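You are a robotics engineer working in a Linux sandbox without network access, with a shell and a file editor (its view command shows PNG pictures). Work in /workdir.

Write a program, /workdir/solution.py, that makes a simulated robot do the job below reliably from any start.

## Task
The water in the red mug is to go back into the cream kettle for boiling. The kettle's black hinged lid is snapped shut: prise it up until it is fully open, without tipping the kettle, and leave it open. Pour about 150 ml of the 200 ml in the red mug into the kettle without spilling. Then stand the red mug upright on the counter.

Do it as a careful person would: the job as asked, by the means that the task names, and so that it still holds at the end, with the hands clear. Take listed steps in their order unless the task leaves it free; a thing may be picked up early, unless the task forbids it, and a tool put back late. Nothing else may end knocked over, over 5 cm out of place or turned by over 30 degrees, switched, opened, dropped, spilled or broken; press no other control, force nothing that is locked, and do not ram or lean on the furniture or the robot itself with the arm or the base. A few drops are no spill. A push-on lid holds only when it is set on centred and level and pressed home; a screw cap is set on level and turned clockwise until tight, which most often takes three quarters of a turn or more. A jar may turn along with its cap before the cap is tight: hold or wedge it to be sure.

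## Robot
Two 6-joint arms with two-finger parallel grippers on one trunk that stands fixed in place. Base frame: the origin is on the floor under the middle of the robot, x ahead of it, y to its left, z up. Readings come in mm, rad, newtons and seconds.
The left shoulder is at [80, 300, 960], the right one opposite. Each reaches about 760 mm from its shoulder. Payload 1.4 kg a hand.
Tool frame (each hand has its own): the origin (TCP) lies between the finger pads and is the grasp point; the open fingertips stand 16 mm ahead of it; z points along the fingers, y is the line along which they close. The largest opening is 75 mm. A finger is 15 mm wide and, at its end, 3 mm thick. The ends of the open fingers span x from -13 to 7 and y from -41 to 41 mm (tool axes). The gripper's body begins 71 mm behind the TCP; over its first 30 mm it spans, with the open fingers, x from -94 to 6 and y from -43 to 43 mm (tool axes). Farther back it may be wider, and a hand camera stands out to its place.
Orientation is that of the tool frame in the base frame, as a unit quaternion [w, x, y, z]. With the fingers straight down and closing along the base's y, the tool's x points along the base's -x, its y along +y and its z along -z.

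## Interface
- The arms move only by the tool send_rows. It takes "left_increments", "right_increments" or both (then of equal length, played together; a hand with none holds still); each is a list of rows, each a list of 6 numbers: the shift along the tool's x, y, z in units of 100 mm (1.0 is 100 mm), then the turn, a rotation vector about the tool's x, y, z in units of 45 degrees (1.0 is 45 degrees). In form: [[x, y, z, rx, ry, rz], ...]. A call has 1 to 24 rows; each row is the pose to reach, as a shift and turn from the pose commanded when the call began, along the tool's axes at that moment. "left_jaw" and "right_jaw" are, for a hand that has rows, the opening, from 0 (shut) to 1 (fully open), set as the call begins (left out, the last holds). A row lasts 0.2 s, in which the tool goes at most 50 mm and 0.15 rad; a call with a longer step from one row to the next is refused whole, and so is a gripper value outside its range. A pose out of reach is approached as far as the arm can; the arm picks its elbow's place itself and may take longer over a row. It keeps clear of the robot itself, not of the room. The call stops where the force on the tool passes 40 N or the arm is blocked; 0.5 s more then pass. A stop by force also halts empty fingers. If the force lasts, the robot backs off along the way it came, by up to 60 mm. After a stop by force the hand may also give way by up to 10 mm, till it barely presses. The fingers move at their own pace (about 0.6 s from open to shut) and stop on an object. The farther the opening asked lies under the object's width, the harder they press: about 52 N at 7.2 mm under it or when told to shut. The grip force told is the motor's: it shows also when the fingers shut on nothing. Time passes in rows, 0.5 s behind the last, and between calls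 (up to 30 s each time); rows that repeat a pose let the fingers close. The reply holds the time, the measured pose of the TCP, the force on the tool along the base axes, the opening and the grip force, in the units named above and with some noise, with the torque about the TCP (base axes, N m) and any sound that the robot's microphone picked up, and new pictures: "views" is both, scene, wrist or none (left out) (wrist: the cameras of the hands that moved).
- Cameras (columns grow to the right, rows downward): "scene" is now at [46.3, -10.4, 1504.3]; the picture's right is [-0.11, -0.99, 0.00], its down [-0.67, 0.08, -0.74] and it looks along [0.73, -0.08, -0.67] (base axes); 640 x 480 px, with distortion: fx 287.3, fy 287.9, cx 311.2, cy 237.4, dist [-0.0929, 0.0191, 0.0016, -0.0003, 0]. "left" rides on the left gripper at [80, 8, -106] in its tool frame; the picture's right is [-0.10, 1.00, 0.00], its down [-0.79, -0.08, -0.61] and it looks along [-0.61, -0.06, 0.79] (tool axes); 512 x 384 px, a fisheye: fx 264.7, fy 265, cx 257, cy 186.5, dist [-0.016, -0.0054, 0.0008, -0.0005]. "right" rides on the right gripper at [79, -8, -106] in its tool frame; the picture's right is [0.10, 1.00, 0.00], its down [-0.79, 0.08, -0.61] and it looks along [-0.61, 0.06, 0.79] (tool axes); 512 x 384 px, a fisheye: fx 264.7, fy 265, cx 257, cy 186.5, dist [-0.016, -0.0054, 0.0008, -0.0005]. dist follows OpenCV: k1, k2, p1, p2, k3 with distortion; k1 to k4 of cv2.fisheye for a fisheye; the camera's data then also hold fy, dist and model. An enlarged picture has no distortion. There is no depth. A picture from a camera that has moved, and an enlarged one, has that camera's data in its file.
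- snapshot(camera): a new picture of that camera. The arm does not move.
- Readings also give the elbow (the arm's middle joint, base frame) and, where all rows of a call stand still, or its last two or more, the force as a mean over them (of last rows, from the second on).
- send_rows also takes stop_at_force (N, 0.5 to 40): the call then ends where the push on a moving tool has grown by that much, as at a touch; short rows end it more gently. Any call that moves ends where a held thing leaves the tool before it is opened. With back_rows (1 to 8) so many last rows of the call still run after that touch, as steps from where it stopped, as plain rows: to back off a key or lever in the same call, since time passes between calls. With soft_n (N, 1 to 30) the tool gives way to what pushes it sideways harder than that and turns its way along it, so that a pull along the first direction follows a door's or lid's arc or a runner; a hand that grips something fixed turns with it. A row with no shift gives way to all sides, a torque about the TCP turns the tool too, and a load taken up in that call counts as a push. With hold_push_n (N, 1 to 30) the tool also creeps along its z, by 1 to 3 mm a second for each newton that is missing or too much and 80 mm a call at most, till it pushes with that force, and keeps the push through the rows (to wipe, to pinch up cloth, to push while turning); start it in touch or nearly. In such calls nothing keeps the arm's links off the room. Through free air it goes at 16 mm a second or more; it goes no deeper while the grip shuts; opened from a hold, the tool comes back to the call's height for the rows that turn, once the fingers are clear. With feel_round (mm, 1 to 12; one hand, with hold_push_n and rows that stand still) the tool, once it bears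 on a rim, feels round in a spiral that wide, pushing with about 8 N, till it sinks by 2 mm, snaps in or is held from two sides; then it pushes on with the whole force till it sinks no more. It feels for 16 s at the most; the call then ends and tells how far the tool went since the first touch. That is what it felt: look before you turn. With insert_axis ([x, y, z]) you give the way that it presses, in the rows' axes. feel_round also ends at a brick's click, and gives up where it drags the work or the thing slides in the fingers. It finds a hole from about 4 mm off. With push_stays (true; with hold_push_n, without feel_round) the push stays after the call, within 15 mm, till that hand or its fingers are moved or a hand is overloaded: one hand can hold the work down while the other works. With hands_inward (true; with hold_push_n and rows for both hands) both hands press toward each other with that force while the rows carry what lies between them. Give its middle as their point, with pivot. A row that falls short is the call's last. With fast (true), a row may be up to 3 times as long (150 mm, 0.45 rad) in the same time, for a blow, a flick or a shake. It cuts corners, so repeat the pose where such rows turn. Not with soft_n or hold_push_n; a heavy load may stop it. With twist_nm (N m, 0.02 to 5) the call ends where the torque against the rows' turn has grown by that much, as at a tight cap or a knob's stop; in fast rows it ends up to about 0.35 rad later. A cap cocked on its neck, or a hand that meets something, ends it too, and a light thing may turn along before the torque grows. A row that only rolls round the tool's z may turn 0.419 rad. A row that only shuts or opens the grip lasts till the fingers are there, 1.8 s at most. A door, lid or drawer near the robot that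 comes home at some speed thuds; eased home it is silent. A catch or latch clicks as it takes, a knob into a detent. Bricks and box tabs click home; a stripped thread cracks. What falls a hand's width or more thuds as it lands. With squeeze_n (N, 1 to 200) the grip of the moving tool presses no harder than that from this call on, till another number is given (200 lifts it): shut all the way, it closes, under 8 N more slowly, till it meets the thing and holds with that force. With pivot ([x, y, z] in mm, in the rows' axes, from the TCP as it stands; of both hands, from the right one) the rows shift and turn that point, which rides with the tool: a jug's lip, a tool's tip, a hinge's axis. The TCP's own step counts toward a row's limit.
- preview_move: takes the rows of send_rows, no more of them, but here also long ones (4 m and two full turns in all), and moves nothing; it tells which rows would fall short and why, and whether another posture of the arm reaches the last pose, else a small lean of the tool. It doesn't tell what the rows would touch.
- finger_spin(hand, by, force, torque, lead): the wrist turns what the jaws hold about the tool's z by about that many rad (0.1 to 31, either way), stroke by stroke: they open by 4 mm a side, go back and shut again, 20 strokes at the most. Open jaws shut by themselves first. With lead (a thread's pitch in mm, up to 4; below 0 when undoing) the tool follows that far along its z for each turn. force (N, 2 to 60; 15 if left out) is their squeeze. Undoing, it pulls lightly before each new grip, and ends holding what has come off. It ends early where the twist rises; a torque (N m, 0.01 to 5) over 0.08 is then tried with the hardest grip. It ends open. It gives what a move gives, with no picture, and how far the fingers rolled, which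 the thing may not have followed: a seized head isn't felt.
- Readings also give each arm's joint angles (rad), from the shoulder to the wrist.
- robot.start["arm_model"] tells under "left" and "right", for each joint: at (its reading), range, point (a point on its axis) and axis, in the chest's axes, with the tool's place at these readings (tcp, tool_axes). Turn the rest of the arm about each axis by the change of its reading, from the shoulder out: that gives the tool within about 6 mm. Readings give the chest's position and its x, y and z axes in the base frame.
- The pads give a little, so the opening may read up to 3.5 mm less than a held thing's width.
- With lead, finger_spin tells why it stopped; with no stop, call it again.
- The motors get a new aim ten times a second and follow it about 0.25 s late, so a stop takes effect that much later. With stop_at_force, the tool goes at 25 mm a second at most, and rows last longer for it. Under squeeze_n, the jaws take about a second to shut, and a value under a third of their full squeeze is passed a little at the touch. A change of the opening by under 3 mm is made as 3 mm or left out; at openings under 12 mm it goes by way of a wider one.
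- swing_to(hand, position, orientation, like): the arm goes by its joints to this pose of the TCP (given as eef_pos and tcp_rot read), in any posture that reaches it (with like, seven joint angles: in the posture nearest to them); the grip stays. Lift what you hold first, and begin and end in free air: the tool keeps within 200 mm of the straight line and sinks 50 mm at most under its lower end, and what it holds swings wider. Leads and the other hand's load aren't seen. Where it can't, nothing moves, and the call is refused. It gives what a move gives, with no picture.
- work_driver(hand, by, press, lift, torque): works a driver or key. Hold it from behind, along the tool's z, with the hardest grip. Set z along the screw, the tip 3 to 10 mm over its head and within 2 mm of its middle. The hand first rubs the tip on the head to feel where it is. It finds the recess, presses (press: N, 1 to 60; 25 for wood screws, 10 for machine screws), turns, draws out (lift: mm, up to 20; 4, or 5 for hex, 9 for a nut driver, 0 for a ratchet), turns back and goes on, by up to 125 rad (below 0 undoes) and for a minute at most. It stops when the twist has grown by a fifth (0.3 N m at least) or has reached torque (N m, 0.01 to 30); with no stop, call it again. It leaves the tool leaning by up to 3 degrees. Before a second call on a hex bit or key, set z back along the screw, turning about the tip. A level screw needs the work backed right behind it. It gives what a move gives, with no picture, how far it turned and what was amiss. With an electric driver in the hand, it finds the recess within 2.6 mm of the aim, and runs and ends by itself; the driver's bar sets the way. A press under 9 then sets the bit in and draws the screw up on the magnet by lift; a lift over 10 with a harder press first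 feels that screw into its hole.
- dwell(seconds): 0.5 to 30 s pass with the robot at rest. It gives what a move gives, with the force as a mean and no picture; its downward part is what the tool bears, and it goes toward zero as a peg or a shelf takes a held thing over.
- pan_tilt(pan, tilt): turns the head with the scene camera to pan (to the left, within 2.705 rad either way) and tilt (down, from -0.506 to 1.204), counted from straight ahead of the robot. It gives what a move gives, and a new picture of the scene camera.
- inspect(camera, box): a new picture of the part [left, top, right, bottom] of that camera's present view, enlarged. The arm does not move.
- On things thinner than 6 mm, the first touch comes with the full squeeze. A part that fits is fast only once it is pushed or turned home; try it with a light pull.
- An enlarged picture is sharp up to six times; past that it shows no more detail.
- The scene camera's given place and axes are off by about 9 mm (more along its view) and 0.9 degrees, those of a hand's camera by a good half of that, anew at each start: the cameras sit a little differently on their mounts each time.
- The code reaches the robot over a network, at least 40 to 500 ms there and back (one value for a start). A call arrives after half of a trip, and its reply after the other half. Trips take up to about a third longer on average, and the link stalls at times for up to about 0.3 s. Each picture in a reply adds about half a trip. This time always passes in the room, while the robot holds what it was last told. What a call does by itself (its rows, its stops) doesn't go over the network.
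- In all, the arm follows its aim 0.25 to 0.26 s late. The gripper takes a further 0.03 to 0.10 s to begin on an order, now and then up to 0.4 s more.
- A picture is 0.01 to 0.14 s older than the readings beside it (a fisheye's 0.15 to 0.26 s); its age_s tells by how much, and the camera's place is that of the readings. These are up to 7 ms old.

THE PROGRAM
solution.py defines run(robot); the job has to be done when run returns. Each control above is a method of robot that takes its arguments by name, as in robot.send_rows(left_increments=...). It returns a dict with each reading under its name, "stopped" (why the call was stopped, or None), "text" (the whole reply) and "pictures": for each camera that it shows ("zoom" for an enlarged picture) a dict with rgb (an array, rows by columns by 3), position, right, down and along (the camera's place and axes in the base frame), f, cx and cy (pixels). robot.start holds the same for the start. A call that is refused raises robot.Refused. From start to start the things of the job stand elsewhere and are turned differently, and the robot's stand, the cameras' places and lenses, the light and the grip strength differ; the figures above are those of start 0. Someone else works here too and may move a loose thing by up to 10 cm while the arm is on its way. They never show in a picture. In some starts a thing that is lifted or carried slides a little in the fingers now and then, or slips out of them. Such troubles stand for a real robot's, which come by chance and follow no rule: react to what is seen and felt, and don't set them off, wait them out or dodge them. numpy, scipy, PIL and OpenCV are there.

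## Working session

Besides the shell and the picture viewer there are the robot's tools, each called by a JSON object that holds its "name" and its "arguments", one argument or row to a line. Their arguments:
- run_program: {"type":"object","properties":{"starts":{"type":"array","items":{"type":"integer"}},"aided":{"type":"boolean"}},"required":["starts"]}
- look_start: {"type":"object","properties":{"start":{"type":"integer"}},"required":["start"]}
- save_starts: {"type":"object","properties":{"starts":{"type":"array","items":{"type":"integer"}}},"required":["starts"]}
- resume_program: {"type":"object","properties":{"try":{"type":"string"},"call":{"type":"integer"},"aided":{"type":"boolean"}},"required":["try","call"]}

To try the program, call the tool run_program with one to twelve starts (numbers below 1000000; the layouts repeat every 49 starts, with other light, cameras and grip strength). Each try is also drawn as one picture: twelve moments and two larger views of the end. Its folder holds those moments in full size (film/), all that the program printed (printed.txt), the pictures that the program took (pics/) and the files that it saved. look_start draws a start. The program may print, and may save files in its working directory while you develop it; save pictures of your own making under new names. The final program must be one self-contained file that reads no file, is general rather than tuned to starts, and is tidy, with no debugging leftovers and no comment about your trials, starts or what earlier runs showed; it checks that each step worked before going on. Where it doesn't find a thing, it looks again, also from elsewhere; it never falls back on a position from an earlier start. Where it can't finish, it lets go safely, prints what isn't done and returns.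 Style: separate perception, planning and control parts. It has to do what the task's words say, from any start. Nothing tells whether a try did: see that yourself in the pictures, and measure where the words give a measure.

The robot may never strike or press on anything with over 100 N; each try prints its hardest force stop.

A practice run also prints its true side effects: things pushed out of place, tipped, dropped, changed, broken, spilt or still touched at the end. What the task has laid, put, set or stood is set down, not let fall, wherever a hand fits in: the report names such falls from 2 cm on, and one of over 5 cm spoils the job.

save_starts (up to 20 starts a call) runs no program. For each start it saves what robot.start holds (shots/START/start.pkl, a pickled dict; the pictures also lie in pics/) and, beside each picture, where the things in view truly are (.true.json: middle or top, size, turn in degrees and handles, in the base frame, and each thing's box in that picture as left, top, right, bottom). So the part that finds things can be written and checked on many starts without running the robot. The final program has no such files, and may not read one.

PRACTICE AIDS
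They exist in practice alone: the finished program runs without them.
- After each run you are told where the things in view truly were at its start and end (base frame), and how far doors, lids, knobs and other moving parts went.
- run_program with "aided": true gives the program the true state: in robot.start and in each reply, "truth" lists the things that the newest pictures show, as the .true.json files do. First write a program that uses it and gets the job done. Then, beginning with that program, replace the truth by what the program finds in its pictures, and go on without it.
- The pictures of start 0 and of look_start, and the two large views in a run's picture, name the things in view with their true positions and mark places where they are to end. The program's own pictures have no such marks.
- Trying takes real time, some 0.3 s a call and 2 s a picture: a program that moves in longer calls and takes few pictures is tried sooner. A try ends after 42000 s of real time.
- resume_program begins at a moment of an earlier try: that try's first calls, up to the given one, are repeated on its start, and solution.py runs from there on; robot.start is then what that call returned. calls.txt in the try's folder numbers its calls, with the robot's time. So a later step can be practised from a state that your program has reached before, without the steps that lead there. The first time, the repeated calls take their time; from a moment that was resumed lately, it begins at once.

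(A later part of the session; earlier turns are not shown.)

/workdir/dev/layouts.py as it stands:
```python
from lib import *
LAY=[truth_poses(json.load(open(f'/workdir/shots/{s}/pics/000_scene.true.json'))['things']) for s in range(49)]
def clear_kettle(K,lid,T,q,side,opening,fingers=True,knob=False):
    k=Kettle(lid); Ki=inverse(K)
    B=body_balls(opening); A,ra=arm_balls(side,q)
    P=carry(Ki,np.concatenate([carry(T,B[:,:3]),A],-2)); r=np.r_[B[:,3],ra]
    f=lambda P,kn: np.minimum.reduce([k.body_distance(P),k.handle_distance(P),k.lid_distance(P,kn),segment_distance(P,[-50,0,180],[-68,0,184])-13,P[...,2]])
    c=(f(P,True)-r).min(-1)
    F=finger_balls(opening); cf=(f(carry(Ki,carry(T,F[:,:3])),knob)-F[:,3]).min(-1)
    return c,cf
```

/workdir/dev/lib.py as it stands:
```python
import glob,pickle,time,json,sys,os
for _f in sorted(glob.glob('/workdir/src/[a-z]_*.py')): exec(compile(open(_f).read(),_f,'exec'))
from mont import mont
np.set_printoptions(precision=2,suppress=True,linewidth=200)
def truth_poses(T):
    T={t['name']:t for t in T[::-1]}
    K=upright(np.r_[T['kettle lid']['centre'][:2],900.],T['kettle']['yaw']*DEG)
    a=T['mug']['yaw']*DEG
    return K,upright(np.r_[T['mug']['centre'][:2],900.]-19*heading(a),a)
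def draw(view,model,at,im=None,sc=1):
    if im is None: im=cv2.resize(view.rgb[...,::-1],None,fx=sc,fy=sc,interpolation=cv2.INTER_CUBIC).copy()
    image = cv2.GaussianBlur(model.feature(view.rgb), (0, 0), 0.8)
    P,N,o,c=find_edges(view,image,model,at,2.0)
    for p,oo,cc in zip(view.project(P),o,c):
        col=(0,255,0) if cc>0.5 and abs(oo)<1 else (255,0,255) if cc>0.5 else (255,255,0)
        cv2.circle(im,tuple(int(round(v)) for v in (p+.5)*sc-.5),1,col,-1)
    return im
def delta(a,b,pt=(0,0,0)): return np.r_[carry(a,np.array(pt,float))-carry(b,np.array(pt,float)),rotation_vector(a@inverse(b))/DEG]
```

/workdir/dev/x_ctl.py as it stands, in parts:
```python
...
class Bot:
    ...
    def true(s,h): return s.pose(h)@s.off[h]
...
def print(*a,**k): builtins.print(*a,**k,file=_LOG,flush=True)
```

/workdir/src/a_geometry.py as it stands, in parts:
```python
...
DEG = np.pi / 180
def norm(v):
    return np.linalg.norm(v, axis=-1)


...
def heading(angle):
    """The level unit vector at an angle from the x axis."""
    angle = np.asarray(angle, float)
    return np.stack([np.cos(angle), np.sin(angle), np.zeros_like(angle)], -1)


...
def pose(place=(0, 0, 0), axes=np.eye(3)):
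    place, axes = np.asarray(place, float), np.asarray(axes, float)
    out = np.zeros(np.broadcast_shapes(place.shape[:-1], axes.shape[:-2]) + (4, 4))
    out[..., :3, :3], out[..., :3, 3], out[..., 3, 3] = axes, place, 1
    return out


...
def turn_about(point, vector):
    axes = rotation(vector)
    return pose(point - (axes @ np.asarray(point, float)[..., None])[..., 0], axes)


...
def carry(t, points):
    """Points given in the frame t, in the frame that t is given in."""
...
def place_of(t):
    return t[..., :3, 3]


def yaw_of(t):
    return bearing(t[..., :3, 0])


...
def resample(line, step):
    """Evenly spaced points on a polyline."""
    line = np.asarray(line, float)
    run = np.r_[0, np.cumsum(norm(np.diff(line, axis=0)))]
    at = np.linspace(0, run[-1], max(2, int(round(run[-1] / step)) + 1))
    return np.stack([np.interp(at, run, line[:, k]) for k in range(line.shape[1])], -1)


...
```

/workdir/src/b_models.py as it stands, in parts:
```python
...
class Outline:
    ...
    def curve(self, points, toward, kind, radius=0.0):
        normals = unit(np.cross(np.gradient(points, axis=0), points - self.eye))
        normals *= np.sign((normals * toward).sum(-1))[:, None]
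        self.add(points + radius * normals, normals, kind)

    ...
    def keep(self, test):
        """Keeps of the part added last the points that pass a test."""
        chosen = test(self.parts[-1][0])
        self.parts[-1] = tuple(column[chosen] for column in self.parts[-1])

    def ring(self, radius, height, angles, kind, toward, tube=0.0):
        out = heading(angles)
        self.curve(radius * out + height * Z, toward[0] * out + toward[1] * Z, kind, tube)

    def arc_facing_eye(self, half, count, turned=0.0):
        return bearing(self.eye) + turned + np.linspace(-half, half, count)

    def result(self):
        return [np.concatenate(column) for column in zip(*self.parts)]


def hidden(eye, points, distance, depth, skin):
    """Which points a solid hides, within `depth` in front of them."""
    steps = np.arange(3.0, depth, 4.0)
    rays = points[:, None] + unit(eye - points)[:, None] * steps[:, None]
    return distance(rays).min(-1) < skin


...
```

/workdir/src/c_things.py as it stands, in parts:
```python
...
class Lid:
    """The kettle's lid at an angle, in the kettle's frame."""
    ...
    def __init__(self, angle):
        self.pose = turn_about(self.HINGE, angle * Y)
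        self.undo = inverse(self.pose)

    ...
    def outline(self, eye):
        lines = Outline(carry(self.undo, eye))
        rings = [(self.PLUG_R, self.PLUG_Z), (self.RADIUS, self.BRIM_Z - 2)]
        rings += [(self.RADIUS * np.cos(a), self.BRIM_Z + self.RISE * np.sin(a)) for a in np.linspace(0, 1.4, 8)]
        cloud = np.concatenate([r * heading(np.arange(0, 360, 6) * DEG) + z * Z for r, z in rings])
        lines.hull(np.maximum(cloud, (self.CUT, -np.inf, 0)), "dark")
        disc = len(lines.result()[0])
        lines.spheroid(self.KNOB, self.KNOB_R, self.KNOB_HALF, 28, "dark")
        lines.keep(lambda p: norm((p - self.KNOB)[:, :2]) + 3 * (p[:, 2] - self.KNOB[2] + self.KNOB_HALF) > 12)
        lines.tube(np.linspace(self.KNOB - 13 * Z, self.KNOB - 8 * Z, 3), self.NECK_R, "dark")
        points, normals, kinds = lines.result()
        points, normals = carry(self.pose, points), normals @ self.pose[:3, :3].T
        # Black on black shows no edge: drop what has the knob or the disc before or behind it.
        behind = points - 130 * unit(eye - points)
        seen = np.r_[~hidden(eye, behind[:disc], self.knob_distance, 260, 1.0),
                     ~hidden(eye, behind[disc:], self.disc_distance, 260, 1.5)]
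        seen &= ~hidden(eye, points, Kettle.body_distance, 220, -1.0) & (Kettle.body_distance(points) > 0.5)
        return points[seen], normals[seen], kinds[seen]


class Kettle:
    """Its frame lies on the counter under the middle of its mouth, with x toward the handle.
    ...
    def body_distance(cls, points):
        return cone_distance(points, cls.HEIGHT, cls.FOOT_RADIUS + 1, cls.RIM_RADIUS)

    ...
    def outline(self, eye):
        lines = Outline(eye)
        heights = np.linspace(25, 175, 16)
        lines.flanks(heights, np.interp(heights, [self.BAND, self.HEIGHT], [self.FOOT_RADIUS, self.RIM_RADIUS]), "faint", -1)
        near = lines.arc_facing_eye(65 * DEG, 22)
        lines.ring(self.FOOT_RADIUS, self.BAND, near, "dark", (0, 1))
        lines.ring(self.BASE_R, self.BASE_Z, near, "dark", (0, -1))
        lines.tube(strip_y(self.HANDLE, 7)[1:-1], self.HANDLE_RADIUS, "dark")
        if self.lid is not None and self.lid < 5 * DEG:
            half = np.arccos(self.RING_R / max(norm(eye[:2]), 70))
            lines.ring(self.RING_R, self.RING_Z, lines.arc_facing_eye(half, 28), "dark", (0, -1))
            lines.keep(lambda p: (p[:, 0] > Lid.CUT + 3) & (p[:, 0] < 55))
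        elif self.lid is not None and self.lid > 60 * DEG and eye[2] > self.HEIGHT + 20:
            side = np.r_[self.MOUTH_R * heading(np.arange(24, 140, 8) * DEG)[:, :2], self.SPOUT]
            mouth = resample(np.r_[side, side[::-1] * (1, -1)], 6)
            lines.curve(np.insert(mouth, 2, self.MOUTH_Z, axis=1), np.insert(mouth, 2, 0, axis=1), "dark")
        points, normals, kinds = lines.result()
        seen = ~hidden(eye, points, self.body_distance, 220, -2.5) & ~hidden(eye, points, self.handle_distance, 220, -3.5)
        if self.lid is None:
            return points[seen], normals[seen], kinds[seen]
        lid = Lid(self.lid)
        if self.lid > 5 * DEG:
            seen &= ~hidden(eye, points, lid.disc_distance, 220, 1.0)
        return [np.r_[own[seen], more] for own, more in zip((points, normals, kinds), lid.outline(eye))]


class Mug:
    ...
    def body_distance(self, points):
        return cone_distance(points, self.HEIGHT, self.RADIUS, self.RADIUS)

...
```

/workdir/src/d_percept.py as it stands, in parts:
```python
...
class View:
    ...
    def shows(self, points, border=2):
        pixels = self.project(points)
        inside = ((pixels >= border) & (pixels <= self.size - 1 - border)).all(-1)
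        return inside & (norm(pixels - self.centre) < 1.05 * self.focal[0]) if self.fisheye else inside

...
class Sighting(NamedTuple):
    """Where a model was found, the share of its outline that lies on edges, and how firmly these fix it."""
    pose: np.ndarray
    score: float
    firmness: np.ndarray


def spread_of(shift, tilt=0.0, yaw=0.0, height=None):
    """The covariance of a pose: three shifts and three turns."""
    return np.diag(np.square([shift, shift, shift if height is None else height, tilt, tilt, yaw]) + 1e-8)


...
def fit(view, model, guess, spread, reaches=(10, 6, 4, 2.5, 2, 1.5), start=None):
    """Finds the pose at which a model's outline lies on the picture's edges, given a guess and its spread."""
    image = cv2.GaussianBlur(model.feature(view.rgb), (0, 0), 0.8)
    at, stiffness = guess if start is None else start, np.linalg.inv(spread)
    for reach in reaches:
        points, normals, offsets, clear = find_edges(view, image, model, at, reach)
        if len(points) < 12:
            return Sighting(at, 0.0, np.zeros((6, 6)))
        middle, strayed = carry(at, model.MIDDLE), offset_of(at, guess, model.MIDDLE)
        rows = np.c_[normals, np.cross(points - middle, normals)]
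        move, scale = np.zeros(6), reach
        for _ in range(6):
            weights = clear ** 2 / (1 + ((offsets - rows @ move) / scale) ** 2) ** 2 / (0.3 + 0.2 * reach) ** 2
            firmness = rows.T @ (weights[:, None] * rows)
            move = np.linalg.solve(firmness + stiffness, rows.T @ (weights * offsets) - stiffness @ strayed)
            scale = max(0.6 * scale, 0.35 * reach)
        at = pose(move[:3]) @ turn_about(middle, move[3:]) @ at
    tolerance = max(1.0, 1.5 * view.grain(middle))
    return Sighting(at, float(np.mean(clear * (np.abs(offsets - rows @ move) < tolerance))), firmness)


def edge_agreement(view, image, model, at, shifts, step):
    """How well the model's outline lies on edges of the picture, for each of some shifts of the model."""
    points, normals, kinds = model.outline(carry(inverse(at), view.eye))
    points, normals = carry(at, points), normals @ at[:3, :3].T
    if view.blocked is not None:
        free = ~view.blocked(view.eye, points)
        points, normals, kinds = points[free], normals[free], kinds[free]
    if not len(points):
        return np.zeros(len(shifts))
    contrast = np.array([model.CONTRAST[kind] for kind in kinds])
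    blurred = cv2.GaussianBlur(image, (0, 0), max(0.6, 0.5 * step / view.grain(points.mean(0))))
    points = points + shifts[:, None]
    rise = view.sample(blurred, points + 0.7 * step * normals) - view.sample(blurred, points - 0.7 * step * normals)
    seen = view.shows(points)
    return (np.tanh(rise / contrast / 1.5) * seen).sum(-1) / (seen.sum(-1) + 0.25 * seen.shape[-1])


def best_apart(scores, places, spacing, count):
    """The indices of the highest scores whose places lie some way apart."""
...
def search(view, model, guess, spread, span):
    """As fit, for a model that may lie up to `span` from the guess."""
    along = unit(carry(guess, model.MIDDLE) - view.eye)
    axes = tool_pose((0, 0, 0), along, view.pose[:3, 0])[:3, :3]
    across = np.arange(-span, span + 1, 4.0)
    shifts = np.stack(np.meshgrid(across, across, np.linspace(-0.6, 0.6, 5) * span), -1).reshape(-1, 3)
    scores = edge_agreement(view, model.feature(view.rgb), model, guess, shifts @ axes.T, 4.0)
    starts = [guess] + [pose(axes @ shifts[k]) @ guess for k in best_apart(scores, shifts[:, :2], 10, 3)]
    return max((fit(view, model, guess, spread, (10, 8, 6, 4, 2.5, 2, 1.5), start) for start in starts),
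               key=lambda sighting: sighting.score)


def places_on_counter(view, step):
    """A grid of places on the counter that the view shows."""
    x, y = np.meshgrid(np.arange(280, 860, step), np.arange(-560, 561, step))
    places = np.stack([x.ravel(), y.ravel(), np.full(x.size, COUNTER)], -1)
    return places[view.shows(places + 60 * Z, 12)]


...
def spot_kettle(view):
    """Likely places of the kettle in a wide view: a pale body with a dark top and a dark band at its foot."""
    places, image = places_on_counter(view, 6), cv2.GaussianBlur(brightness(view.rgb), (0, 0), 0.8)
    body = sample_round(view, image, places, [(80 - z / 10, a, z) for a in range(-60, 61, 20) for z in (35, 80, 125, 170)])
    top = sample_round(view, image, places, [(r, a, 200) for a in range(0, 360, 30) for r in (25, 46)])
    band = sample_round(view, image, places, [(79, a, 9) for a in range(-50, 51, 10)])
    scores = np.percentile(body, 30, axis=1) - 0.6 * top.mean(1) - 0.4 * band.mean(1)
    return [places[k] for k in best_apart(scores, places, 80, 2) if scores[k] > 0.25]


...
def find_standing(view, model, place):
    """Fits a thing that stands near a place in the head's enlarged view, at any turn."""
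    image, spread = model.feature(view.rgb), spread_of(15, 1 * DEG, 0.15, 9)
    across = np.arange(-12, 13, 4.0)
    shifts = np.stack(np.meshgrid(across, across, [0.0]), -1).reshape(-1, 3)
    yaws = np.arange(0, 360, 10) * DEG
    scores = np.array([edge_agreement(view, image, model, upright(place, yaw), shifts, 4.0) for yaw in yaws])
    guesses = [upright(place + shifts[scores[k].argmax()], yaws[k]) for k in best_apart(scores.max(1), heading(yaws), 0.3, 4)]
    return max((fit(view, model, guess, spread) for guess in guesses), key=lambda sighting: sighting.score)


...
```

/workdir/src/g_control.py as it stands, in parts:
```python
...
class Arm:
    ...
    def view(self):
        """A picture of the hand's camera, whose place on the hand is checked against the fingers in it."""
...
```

View /workdir/out/v1.png

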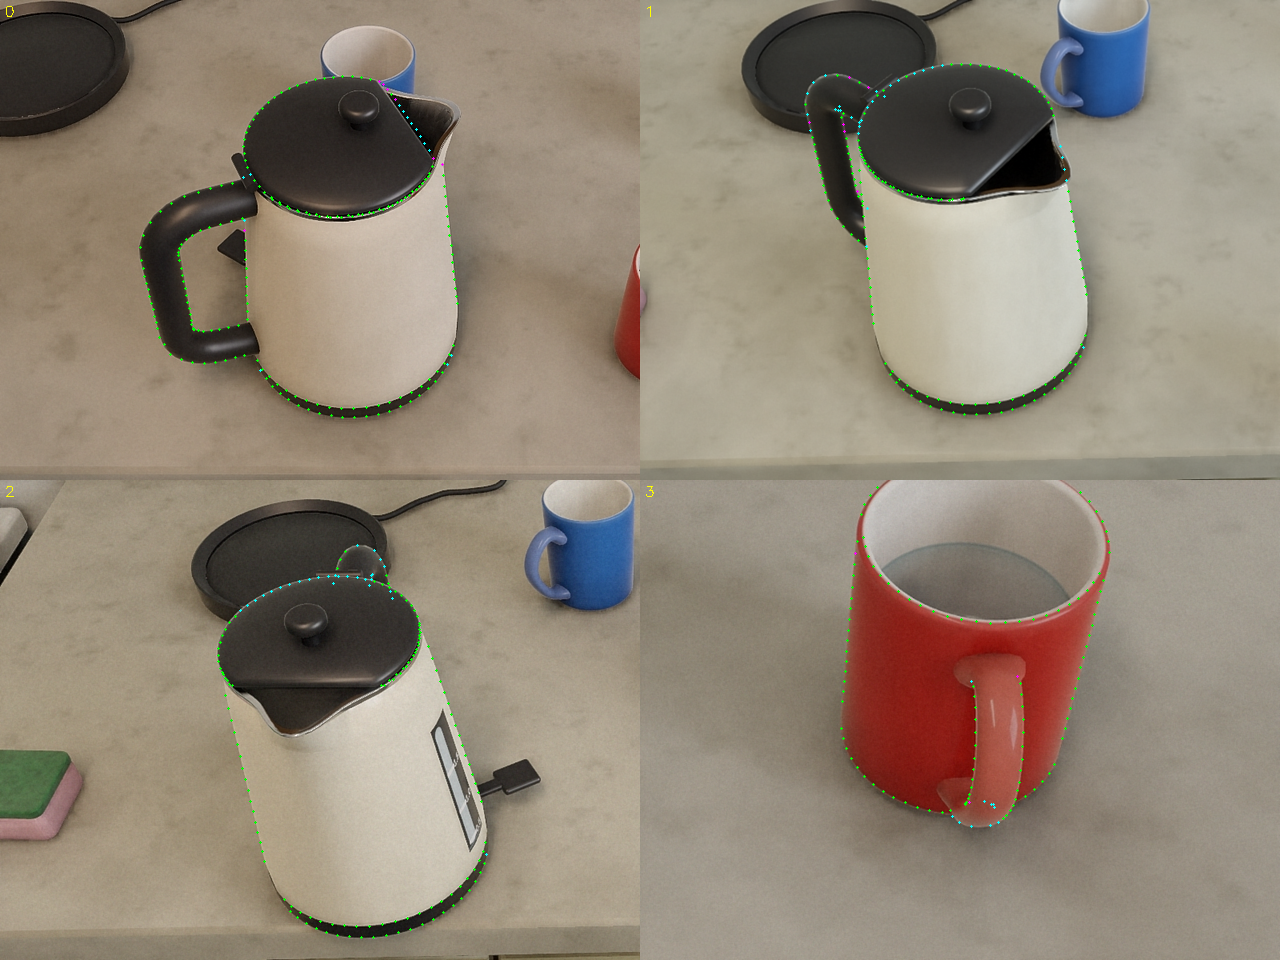

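View /workdir/out/v2.png

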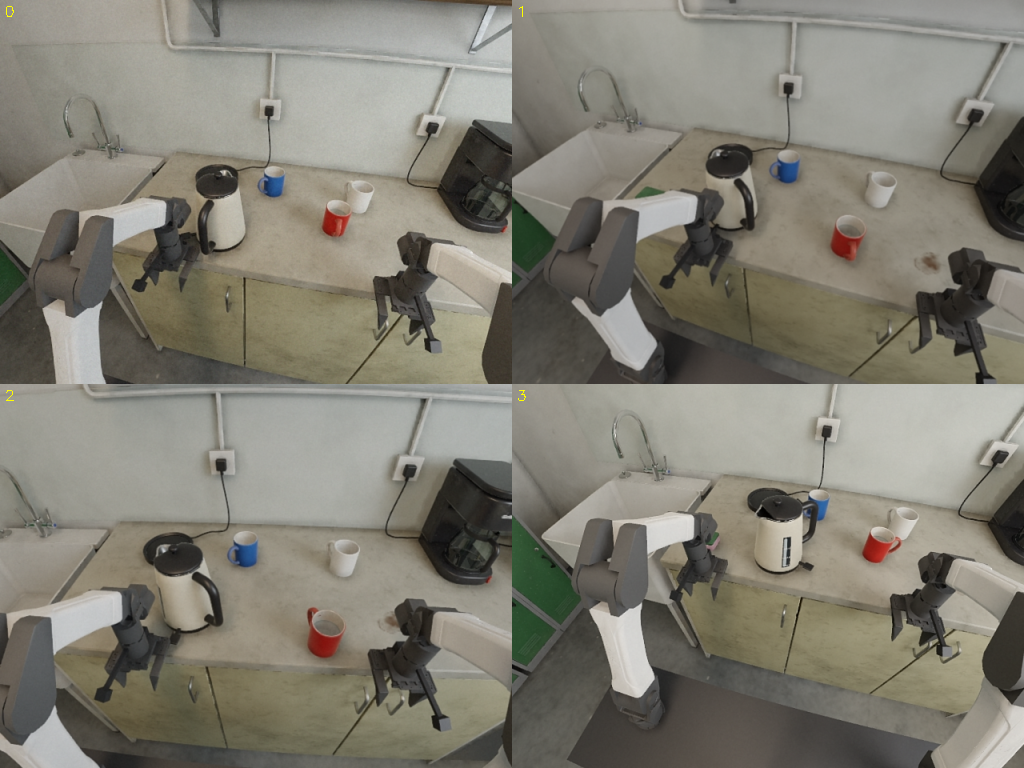

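```bash
cd /workdir; python3 - <<'E'
import re
p='src/c_things.py'; s=open(p).read()
old=s[s.index("        if self.lid is not None and self.lid < 5 * DEG:"):s.index("        points, normals, kinds = lines.result()\n        seen = ~hidden(eye, points, self.body_distance")]
new='''        if self.lid is not None and self.lid < 5 * DEG:
            half = np.arccos(self.RING_R / max(norm(eye[:2]), 70))
            lines.ring(self.RING_R, self.RING_Z, lines.arc_facing_eye(half, 28), "dark", (0, -1))
            lines.keep(lambda p: (p[:, 0] > Lid.CUT + 3) & (p[:, 0] < 55))
        if self.lid is not None and eye[2] > self.HEIGHT + 20:
            side = np.r_[self.MOUTH_R * heading(np.arange(24, 140, 8) * DEG)[:, :2], self.SPOUT]
            mouth = resample(np.r_[side, side[::-1] * (1, -1)], 5)
            lines.curve(np.insert(mouth, 2, self.MOUTH_Z, axis=1), np.insert(mouth, 2, 0, axis=1), "dark")
            lines.keep(lambda p: (p[:, 0] < Lid.CUT - 2) | (self.lid > 60 * DEG))
'''
s=s.replace(old,new)
s=s.replace('''        if self.lid > 5 * DEG:
            seen &= ~hidden(eye, points, lid.disc_distance, 220, 1.0)
''','''        seen &= ~hidden(eye, points, lid.disc_distance, 220, 1.0 if self.lid > 5 * DEG else -2.0)
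''')
s=s.replace('''        points, normals, kinds = lines.result()
        points, normals = carry(self.pose, points), normals @ self.pose[:3, :3].T
''','''        points, normals, kinds = lines.result()
        over_spout = (points[:, 0] < self.CUT + 1) & (self.angle < 5 * DEG)
        points, normals = carry(self.pose, points), normals @ self.pose[:3, :3].T
''').replace('''        self.pose = turn_about(self.HINGE, angle * Y)
''','''        self.angle, self.pose = angle, turn_about(self.HINGE, angle * Y)
''').replace("(Kettle.body_distance(points) > 0.5)\n","(Kettle.body_distance(points) > 0.5) & ~over_spout\n")
open(p,'w').write(s)
p='src/d_percept.py'; s=open(p).read()
s=s.replace('''    """Where a model was found, the share of its outline that lies on edges, and how firmly these fix it."""
    pose: np.ndarray
    score: float
    firmness: np.ndarray
''','''    """Where a model was found, the share of its outline that lies on edges, and how firmly these fix it."""
    pose: np.ndarray
    score: float
    points: int
    firmness: np.ndarray

    def support(self):
        """The evidence in all: a long outline that fits counts for more than a short one."""
        return (self.score - 0.35) * self.points
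''')
s=s.replace("return Sighting(at, 0.0, np.zeros((6, 6)))","return Sighting(at, 0.0, 0, np.zeros((6, 6)))")
s=s.replace("< tolerance))), firmness)","< tolerance))), len(points), firmness)")
s=s.replace("""    seen = view.shows(points)
    return (np.tanh(rise / contrast / 1.5) * seen).sum(-1) / (seen.sum(-1) + 0.25 * seen.shape[-1])""","""    return ((np.tanh(rise / contrast / 1.5) - 0.2) * view.shows(points)).sum(-1)""")
s=s.replace("""for start in starts),
               key=lambda sighting: sighting.score)""","""for start in starts), key=Sighting.support)""")
s=s.replace("for guess in guesses), key=lambda sighting: sighting.score)","for guess in guesses), key=Sighting.support)")
s=s.replace("np.percentile(body, 30, axis=1)","np.percentile(body, 50, axis=1)").replace("best_apart(scores, places, 80, 2) if scores[k] > 0.25","best_apart(scores, places, 80, 3) if scores[k] > 0.25")
s=s.replace("np.arange(-560, 561, step)","np.arange(-480, 481, step)")
open(p,'w').write(s)
E
dev/r p1
```

```text
7 [659, 19, 696] [19, 73]
10 [619, 16, 614] [14, 53]
20 [544, 23, 569] [23, 73]
31 [723, 7, 677] [6]
33 [669, 19, 675] [18]
39 [38, 601, 591] [47, 106]
41 [630, 12, 646] [11, 72]
t 0.24536633491516113
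008_start0/ [0.86 0.66 0.93] [11.03  1.15 17.69  0.56] 1 0.0 0.9 [15.41  3.43 14.44  1.11] 203.96790303431732 2.7
008_start1/ [0.92 0.61 0.95] [ 8.27 -9.73  4.78  0.56] 1 0.0 0.94 [ 7.27 -8.27  1.74  0.21] 201.0815647838317 2.8
008_start12 [0.78 0.59 0.76] [3.56 2.12 7.08 0.99] 1 0.0 0.91 [13.01  2.87  5.39  1.26] 202.0436775339936 2.9
008_start13 [0.82 0.59 0.91] [13.82  0.79 -5.85  0.47] 2 0.0 0.88 [15.35  2.86 -6.54  0.64] 201.0815647838317 2.9
008_start18 [0.83 0.59 0.72] [16.21  2.2  -0.56 -0.07] -170 0.0 0.93 [15.3   0.77  0.65  0.74] 203.96790303431732 2.9
008_start29 [0.82 0.55 0.79] [ 3.43  1.64  8.87 -0.56] -1 0.0 0.88 [-2.18 -0.04  6.04 -0.88] 200.11945203366983 2.9
008_start3/ [0.86 0.6  0.86] [ 7.72  4.71 16.26  0.38] 0 0.0 0.91 [10.07  7.11 10.09 -0.21] 203.00579028415544 3.1
008_start4/ [0.81 0.62 0.92] [ 0.72 -4.19 -5.07 -0.26] -1 14.0 0.9 [ 3.43 -6.29 -3.18  0.27] 200.11945203366983 2.9
008_start5/ [0.86 0.59 0.91] [-13.98  -5.21   0.75  -0.41] -1 0.0 0.81 [-14.92  -8.99  -1.81  -0.1 ] 199.15733928350795 3.0
008_start6/ [0.84 0.65 0.93] [-12.64  12.88   0.     1.49] 1 0.0 0.92 [-3.15  8.19 -4.67  1.76] 200.11945203366983 2.8
008_start7/ [0.77 0.5  0.79] [-13.78 -12.29  -4.49   1.05] -6 0.0 0.89 [ -3.46 -12.23  -1.68   0.73] 203.00579028415544 2.7
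008_start9/ [0.85 0.59 0.87] [ -1.16 -11.     0.79  -0.65] -1 0.0 0.88 [-2.01 -8.35 -0.9   0.02] 200.11945203366983 2.5
018_start17 0.82 [-10.99  24.27 -11.26   0.42] 198.19522653334607
018_start17 0.83 [-11.29  24.48 -10.7    0.42] None
018_start21 0.9 [ 7.   -5.94  5.16  0.34] 202.0436775339936
018_start21 0.91 [ 6.79 -5.71  5.51 -0.43] None
018_start22 0.84 [ 3.45 -2.74 15.36  0.06] 202.0436775339936
018_start22 0.86 [ 3.15 -2.53 15.51  0.53] None
018_start47 0.79 [-5.31 -1.08 -5.06  0.04] 200.11945203366983
018_start47 0.81 [-5.73 -0.78 -4.67 -0.77] None
0.7315336418459162 84.0 [-10.67  22.2   -6.22   1.05   0.27   0.34]
0.6539250306948118 84.0 [ 5.88  1.6   5.91 -0.83 -1.75  0.84]
```

```bash
cd /workdir; cat > dev/p3.py <<'E'
from layouts import *
for s,(K,M) in enumerate(LAY):
    T=json.load(open(f'/workdir/shots/{s}/pics/000_scene.true.json'))['things']
    c=[t for t in T if t['name']=='tea counter'][0]; C=np.array(c['top'])
    o=[(t['name'],(np.array(t['centre'])-C)[:2].astype(int).tolist()) for t in T if t['name'] not in('kettle','kettle lid','tea counter','kettle switch','coffee machine switch','sponge') and 'centre' in t][1:]
    print(s,C[:2].astype(int),c['yaw'],'K',(place_of(K)-C)[:2].astype(int),round(yaw_of(K)/DEG),'M',(place_of(M)-C)[:2].astype(int),round(yaw_of(M)/DEG),'d',round(norm(place_of(K)-place_of(M))),o)
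E
dev/r p3
```

```text
0 [510 100] -90.0 K [70 57] 127 M [  59 -174] 64 d 231 []
1 [510   0] -90.0 K [-64  49] 115 M [ -79 -187] -146 d 237 [('mug', [139, 50]), ('mug', [139, -270])]
2 [560  50] -90.0 K [-19 121] 120 M [  39 -171] 11 d 298 [('left tea cupboard door', [-165, 395])]
3 [510  50] -90.0 K [-46  98] 88 M [ -83 -229] 92 d 330 [('mug', [120, 50])]
4 [560 100] -90.0 K [-19 179] -78 M [-120  -79] 62 d 278 [('parts carton', [-2, 146]), ('right tea cupboard door', [-165, -555])]
5 [510  50] -90.0 K [-109  125] -89 M [ -58 -214] -172 d 343 []
6 [560  50] -90.0 K [-62 162] -87 M [ -60 -173] -66 d 336 [('mug', [127, -270]), ('parts carton', [-12, -344]), ('mug', [127, 50]), ('left tea cupboard door', [-165, 395])]
7 [660 -50] -90.0 K [-109  238] -2 M [ 14 -94] -63 d 354 [('left tea cupboard door', [-165, 395]), ('parts carton', [-12, -344]), ('mug', [190, -223])]
8 [560 100] -90.0 K [-16 108] 121 M [ -84 -191] 82 d 308 [('parts carton', [-2, 146]), ('right tea cupboard door', [-165, -555])]
9 [610   0] -90.0 K [-65 -31] 77 M [ -23 -246] 115 d 219 [('left tea cupboard door', [-165, 395]), ('mug', [129, -270]), ('mug', [129, 50])]
10 [560 -50] -90.0 K [-44 196] -56 M [-89 -97] 65 d 297 [('left tea cupboard door', [-165, 395]), ('mug', [190, -213])]
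11 [560  50] -90.0 K [-18 122] 100 M [ -20 -177] 23 d 299 [('parts carton', [-12, -344]), ('left tea cupboard door', [-165, 395])]
12 [ 560 -150] -90.0 K [-67 224] 55 M [-150  -68] 93 d 305 [('left tea cupboard door', [-165, 395]), ('middle tea cupboard door', [-165, -80])]
13 [ 660 -150] -90.0 K [-95 228] 103 M [-106 -149] 111 d 378 [('left tea cupboard door', [-165, 395]), ('middle tea cupboard door', [-165, -80]), ('mug', [190, -196])]
14 [660 -50] -90.0 K [-84 140] 54 M [ -25 -204] 109 d 350 [('left tea cupboard door', [-165, 395])]
15 [660  50] -90.0 K [-125   95] 7 M [ -95 -189] -66 d 286 [('mug', [120, -270]), ('parts carton', [-12, -344]), ('left tea cupboard door', [-165, 395]), ('mug', [120, 50])]
16 [510   0] -90.0 K [71 45] 95 M [  87 -162] -55 d 208 []
17 [610  50] -90.0 K [-66 143] 83 M [ -78 -151] 161 d 294 [('mug', [115, -270])]
18 [560  50] -90.0 K [-35 113] -173 M [   8 -200] 84 d 317 [('mug', [147, -270]), ('parts carton', [-12, -344]), ('left tea cupboard door', [-165, 395])]
19 [ 660 -150] -90.0 K [-62 306] 134 M [ 32 -40] -68 d 359 [('left tea cupboard door', [-165, 395]), ('middle tea cupboard door', [-165, -80]), ('mug', [190, -138])]
20 [560   0] -90.0 K [21 94] 143 M [  -1 -199] 90 d 294 [('parts carton', [-12, -344]), ('left tea cupboard door', [-165, 395])]
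21 [560 -50] -90.0 K [-13 200] 80 M [-24 -58] -143 d 259 [('left tea cupboard door', [-165, 395]), ('mug', [190, -147])]
22 [510  50] -90.0 K [46 73] 90 M [  48 -170] 180 d 243 []
23 [660 -50] -90.0 K [-63 260] 178 M [  39 -102] 179 d 377 [('left tea cupboard door', [-165, 395])]
24 [560  50] -90.0 K [  9 194] -175 M [-109  -63] -105 d 283 [('parts carton', [-12, -344]), ('left tea cupboard door', [-165, 395])]
25 [660 -50] -90.0 K [-51 222] -101 M [-134 -117] 82 d 350 [('left tea cupboard door', [-165, 395]), ('parts carton', [-12, -344])]
26 [560  50] -90.0 K [-61 137] -96 M [-122 -159] -105 d 303 [('mug', [154, -270]), ('parts carton', [-12, -344]), ('left tea cupboard door', [-165, 395])]
27 [ 560 -150] -90.0 K [ -9 213] 101 M [-135  -44] -88 d 287 [('left tea cupboard door', [-165, 395]), ('middle tea cupboard door', [-165, -80]), ('mug', [190, -142])]
28 [560  50] -90.0 K [-96 146] -77 M [  23 -203] -123 d 369 [('mug', [159, -270]), ('left tea cupboard door', [-165, 395]), ('parts carton', [-12, -344])]
29 [510  50] -90.0 K [21 69] -149 M [-125 -142] -87 d 257 []
30 [660  50] -90.0 K [-96  94] 98 M [ -68 -196] 60 d 292 [('mug', [126, -270]), ('parts carton', [-12, -344])]
31 [560  50] -90.0 K [-24 245] -132 M [ -49 -104] -166 d 350 [('parts carton', [-12, -344]), ('left tea cupboard door', [-165, 395])]
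32 [660  50] -90.0 K [-101  128] 69 M [ -23 -209] -128 d 346 [('mug', [143, -270]), ('parts carton', [-12, -344]), ('left tea cupboard door', [-165, 395])]
33 [560   0] -90.0 K [-34 219] -128 M [-121 -139] 28 d 369 [('left tea cupboard door', [-165, 395]), ('parts carton', [-12, -344]), ('mug', [190, -223])]
34 [560  50] -90.0 K [29 66] -79 M [ -73 -172] -38 d 260 [('parts carton', [-12, -344]), ('left tea cupboard door', [-165, 395])]
35 [660 -50] -90.0 K [-106  185] 82 M [ -15 -128] 98 d 327 [('mug', [131, -270]), ('left tea cupboard door', [-165, 395])]
36 [510   0] -90.0 K [ 2 57] 19 M [  57 -181] -130 d 245 []
37 [660 -50] -90.0 K [-94 193] 33 M [ -92 -152] 15 d 346 [('left tea cupboard door', [-165, 395]), ('parts carton', [-12, -344])]
38 [610   0] -90.0 K [-103  163] -73 M [ -97 -257] 160 d 421 [('mug', [143, -270]), ('left tea cupboard door', [-165, 395])]
39 [ 660 -150] -90.0 K [-63 260] -48 M [ 29 -55] -78 d 329 [('middle tea cupboard door', [-165, -80]), ('left tea cupboard door', [-165, 395]), ('mug', [190, -144])]
40 [560 100] -90.0 K [-21 182] 102 M [-130  -67] 85 d 273 [('parts carton', [-2, 146]), ('right tea cupboard door', [-165, -555])]
41 [610   0] -90.0 K [-48 184] -162 M [  37 -135] 103 d 331 [('left tea cupboard door', [-165, 395])]
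42 [610   0] -90.0 K [-105  152] 56 M [   7 -204] 14 d 374 [('left tea cupboard door', [-165, 395])]
43 [ 560 -150] -90.0 K [-41 272] 135 M [-70 -38] -107 d 312 [('left tea cupboard door', [-165, 395]), ('middle tea cupboard door', [-165, -80]), ('mug', [190, -136])]
44 [660 -50] -90.0 K [-91 217] 2 M [  -2 -137] 116 d 365 [('left tea cupboard door', [-165, 395]), ('parts carton', [-12, -344])]
45 [ 560 -150] -90.0 K [-22 269] -89 M [ 15 -62] -10 d 334 [('left tea cupboard door', [-165, 395]), ('middle tea cupboard door', [-165, -80]), ('mug', [190, -153])]
46 [660 -50] -90.0 K [-79  62] 68 M [ -91 -237] 70 d 300 [('mug', [131, -270]), ('left tea cupboard door', [-165, 395])]
47 [560  50] -90.0 K [44 73] 90 M [ -80 -130] -177 d 238 [('parts carton', [-12, -344]), ('left tea cupboard door', [-165, 395])]
48 [510 100] -90.0 K [31 93] -153 M [ 102 -174] -163 d 277 []
```

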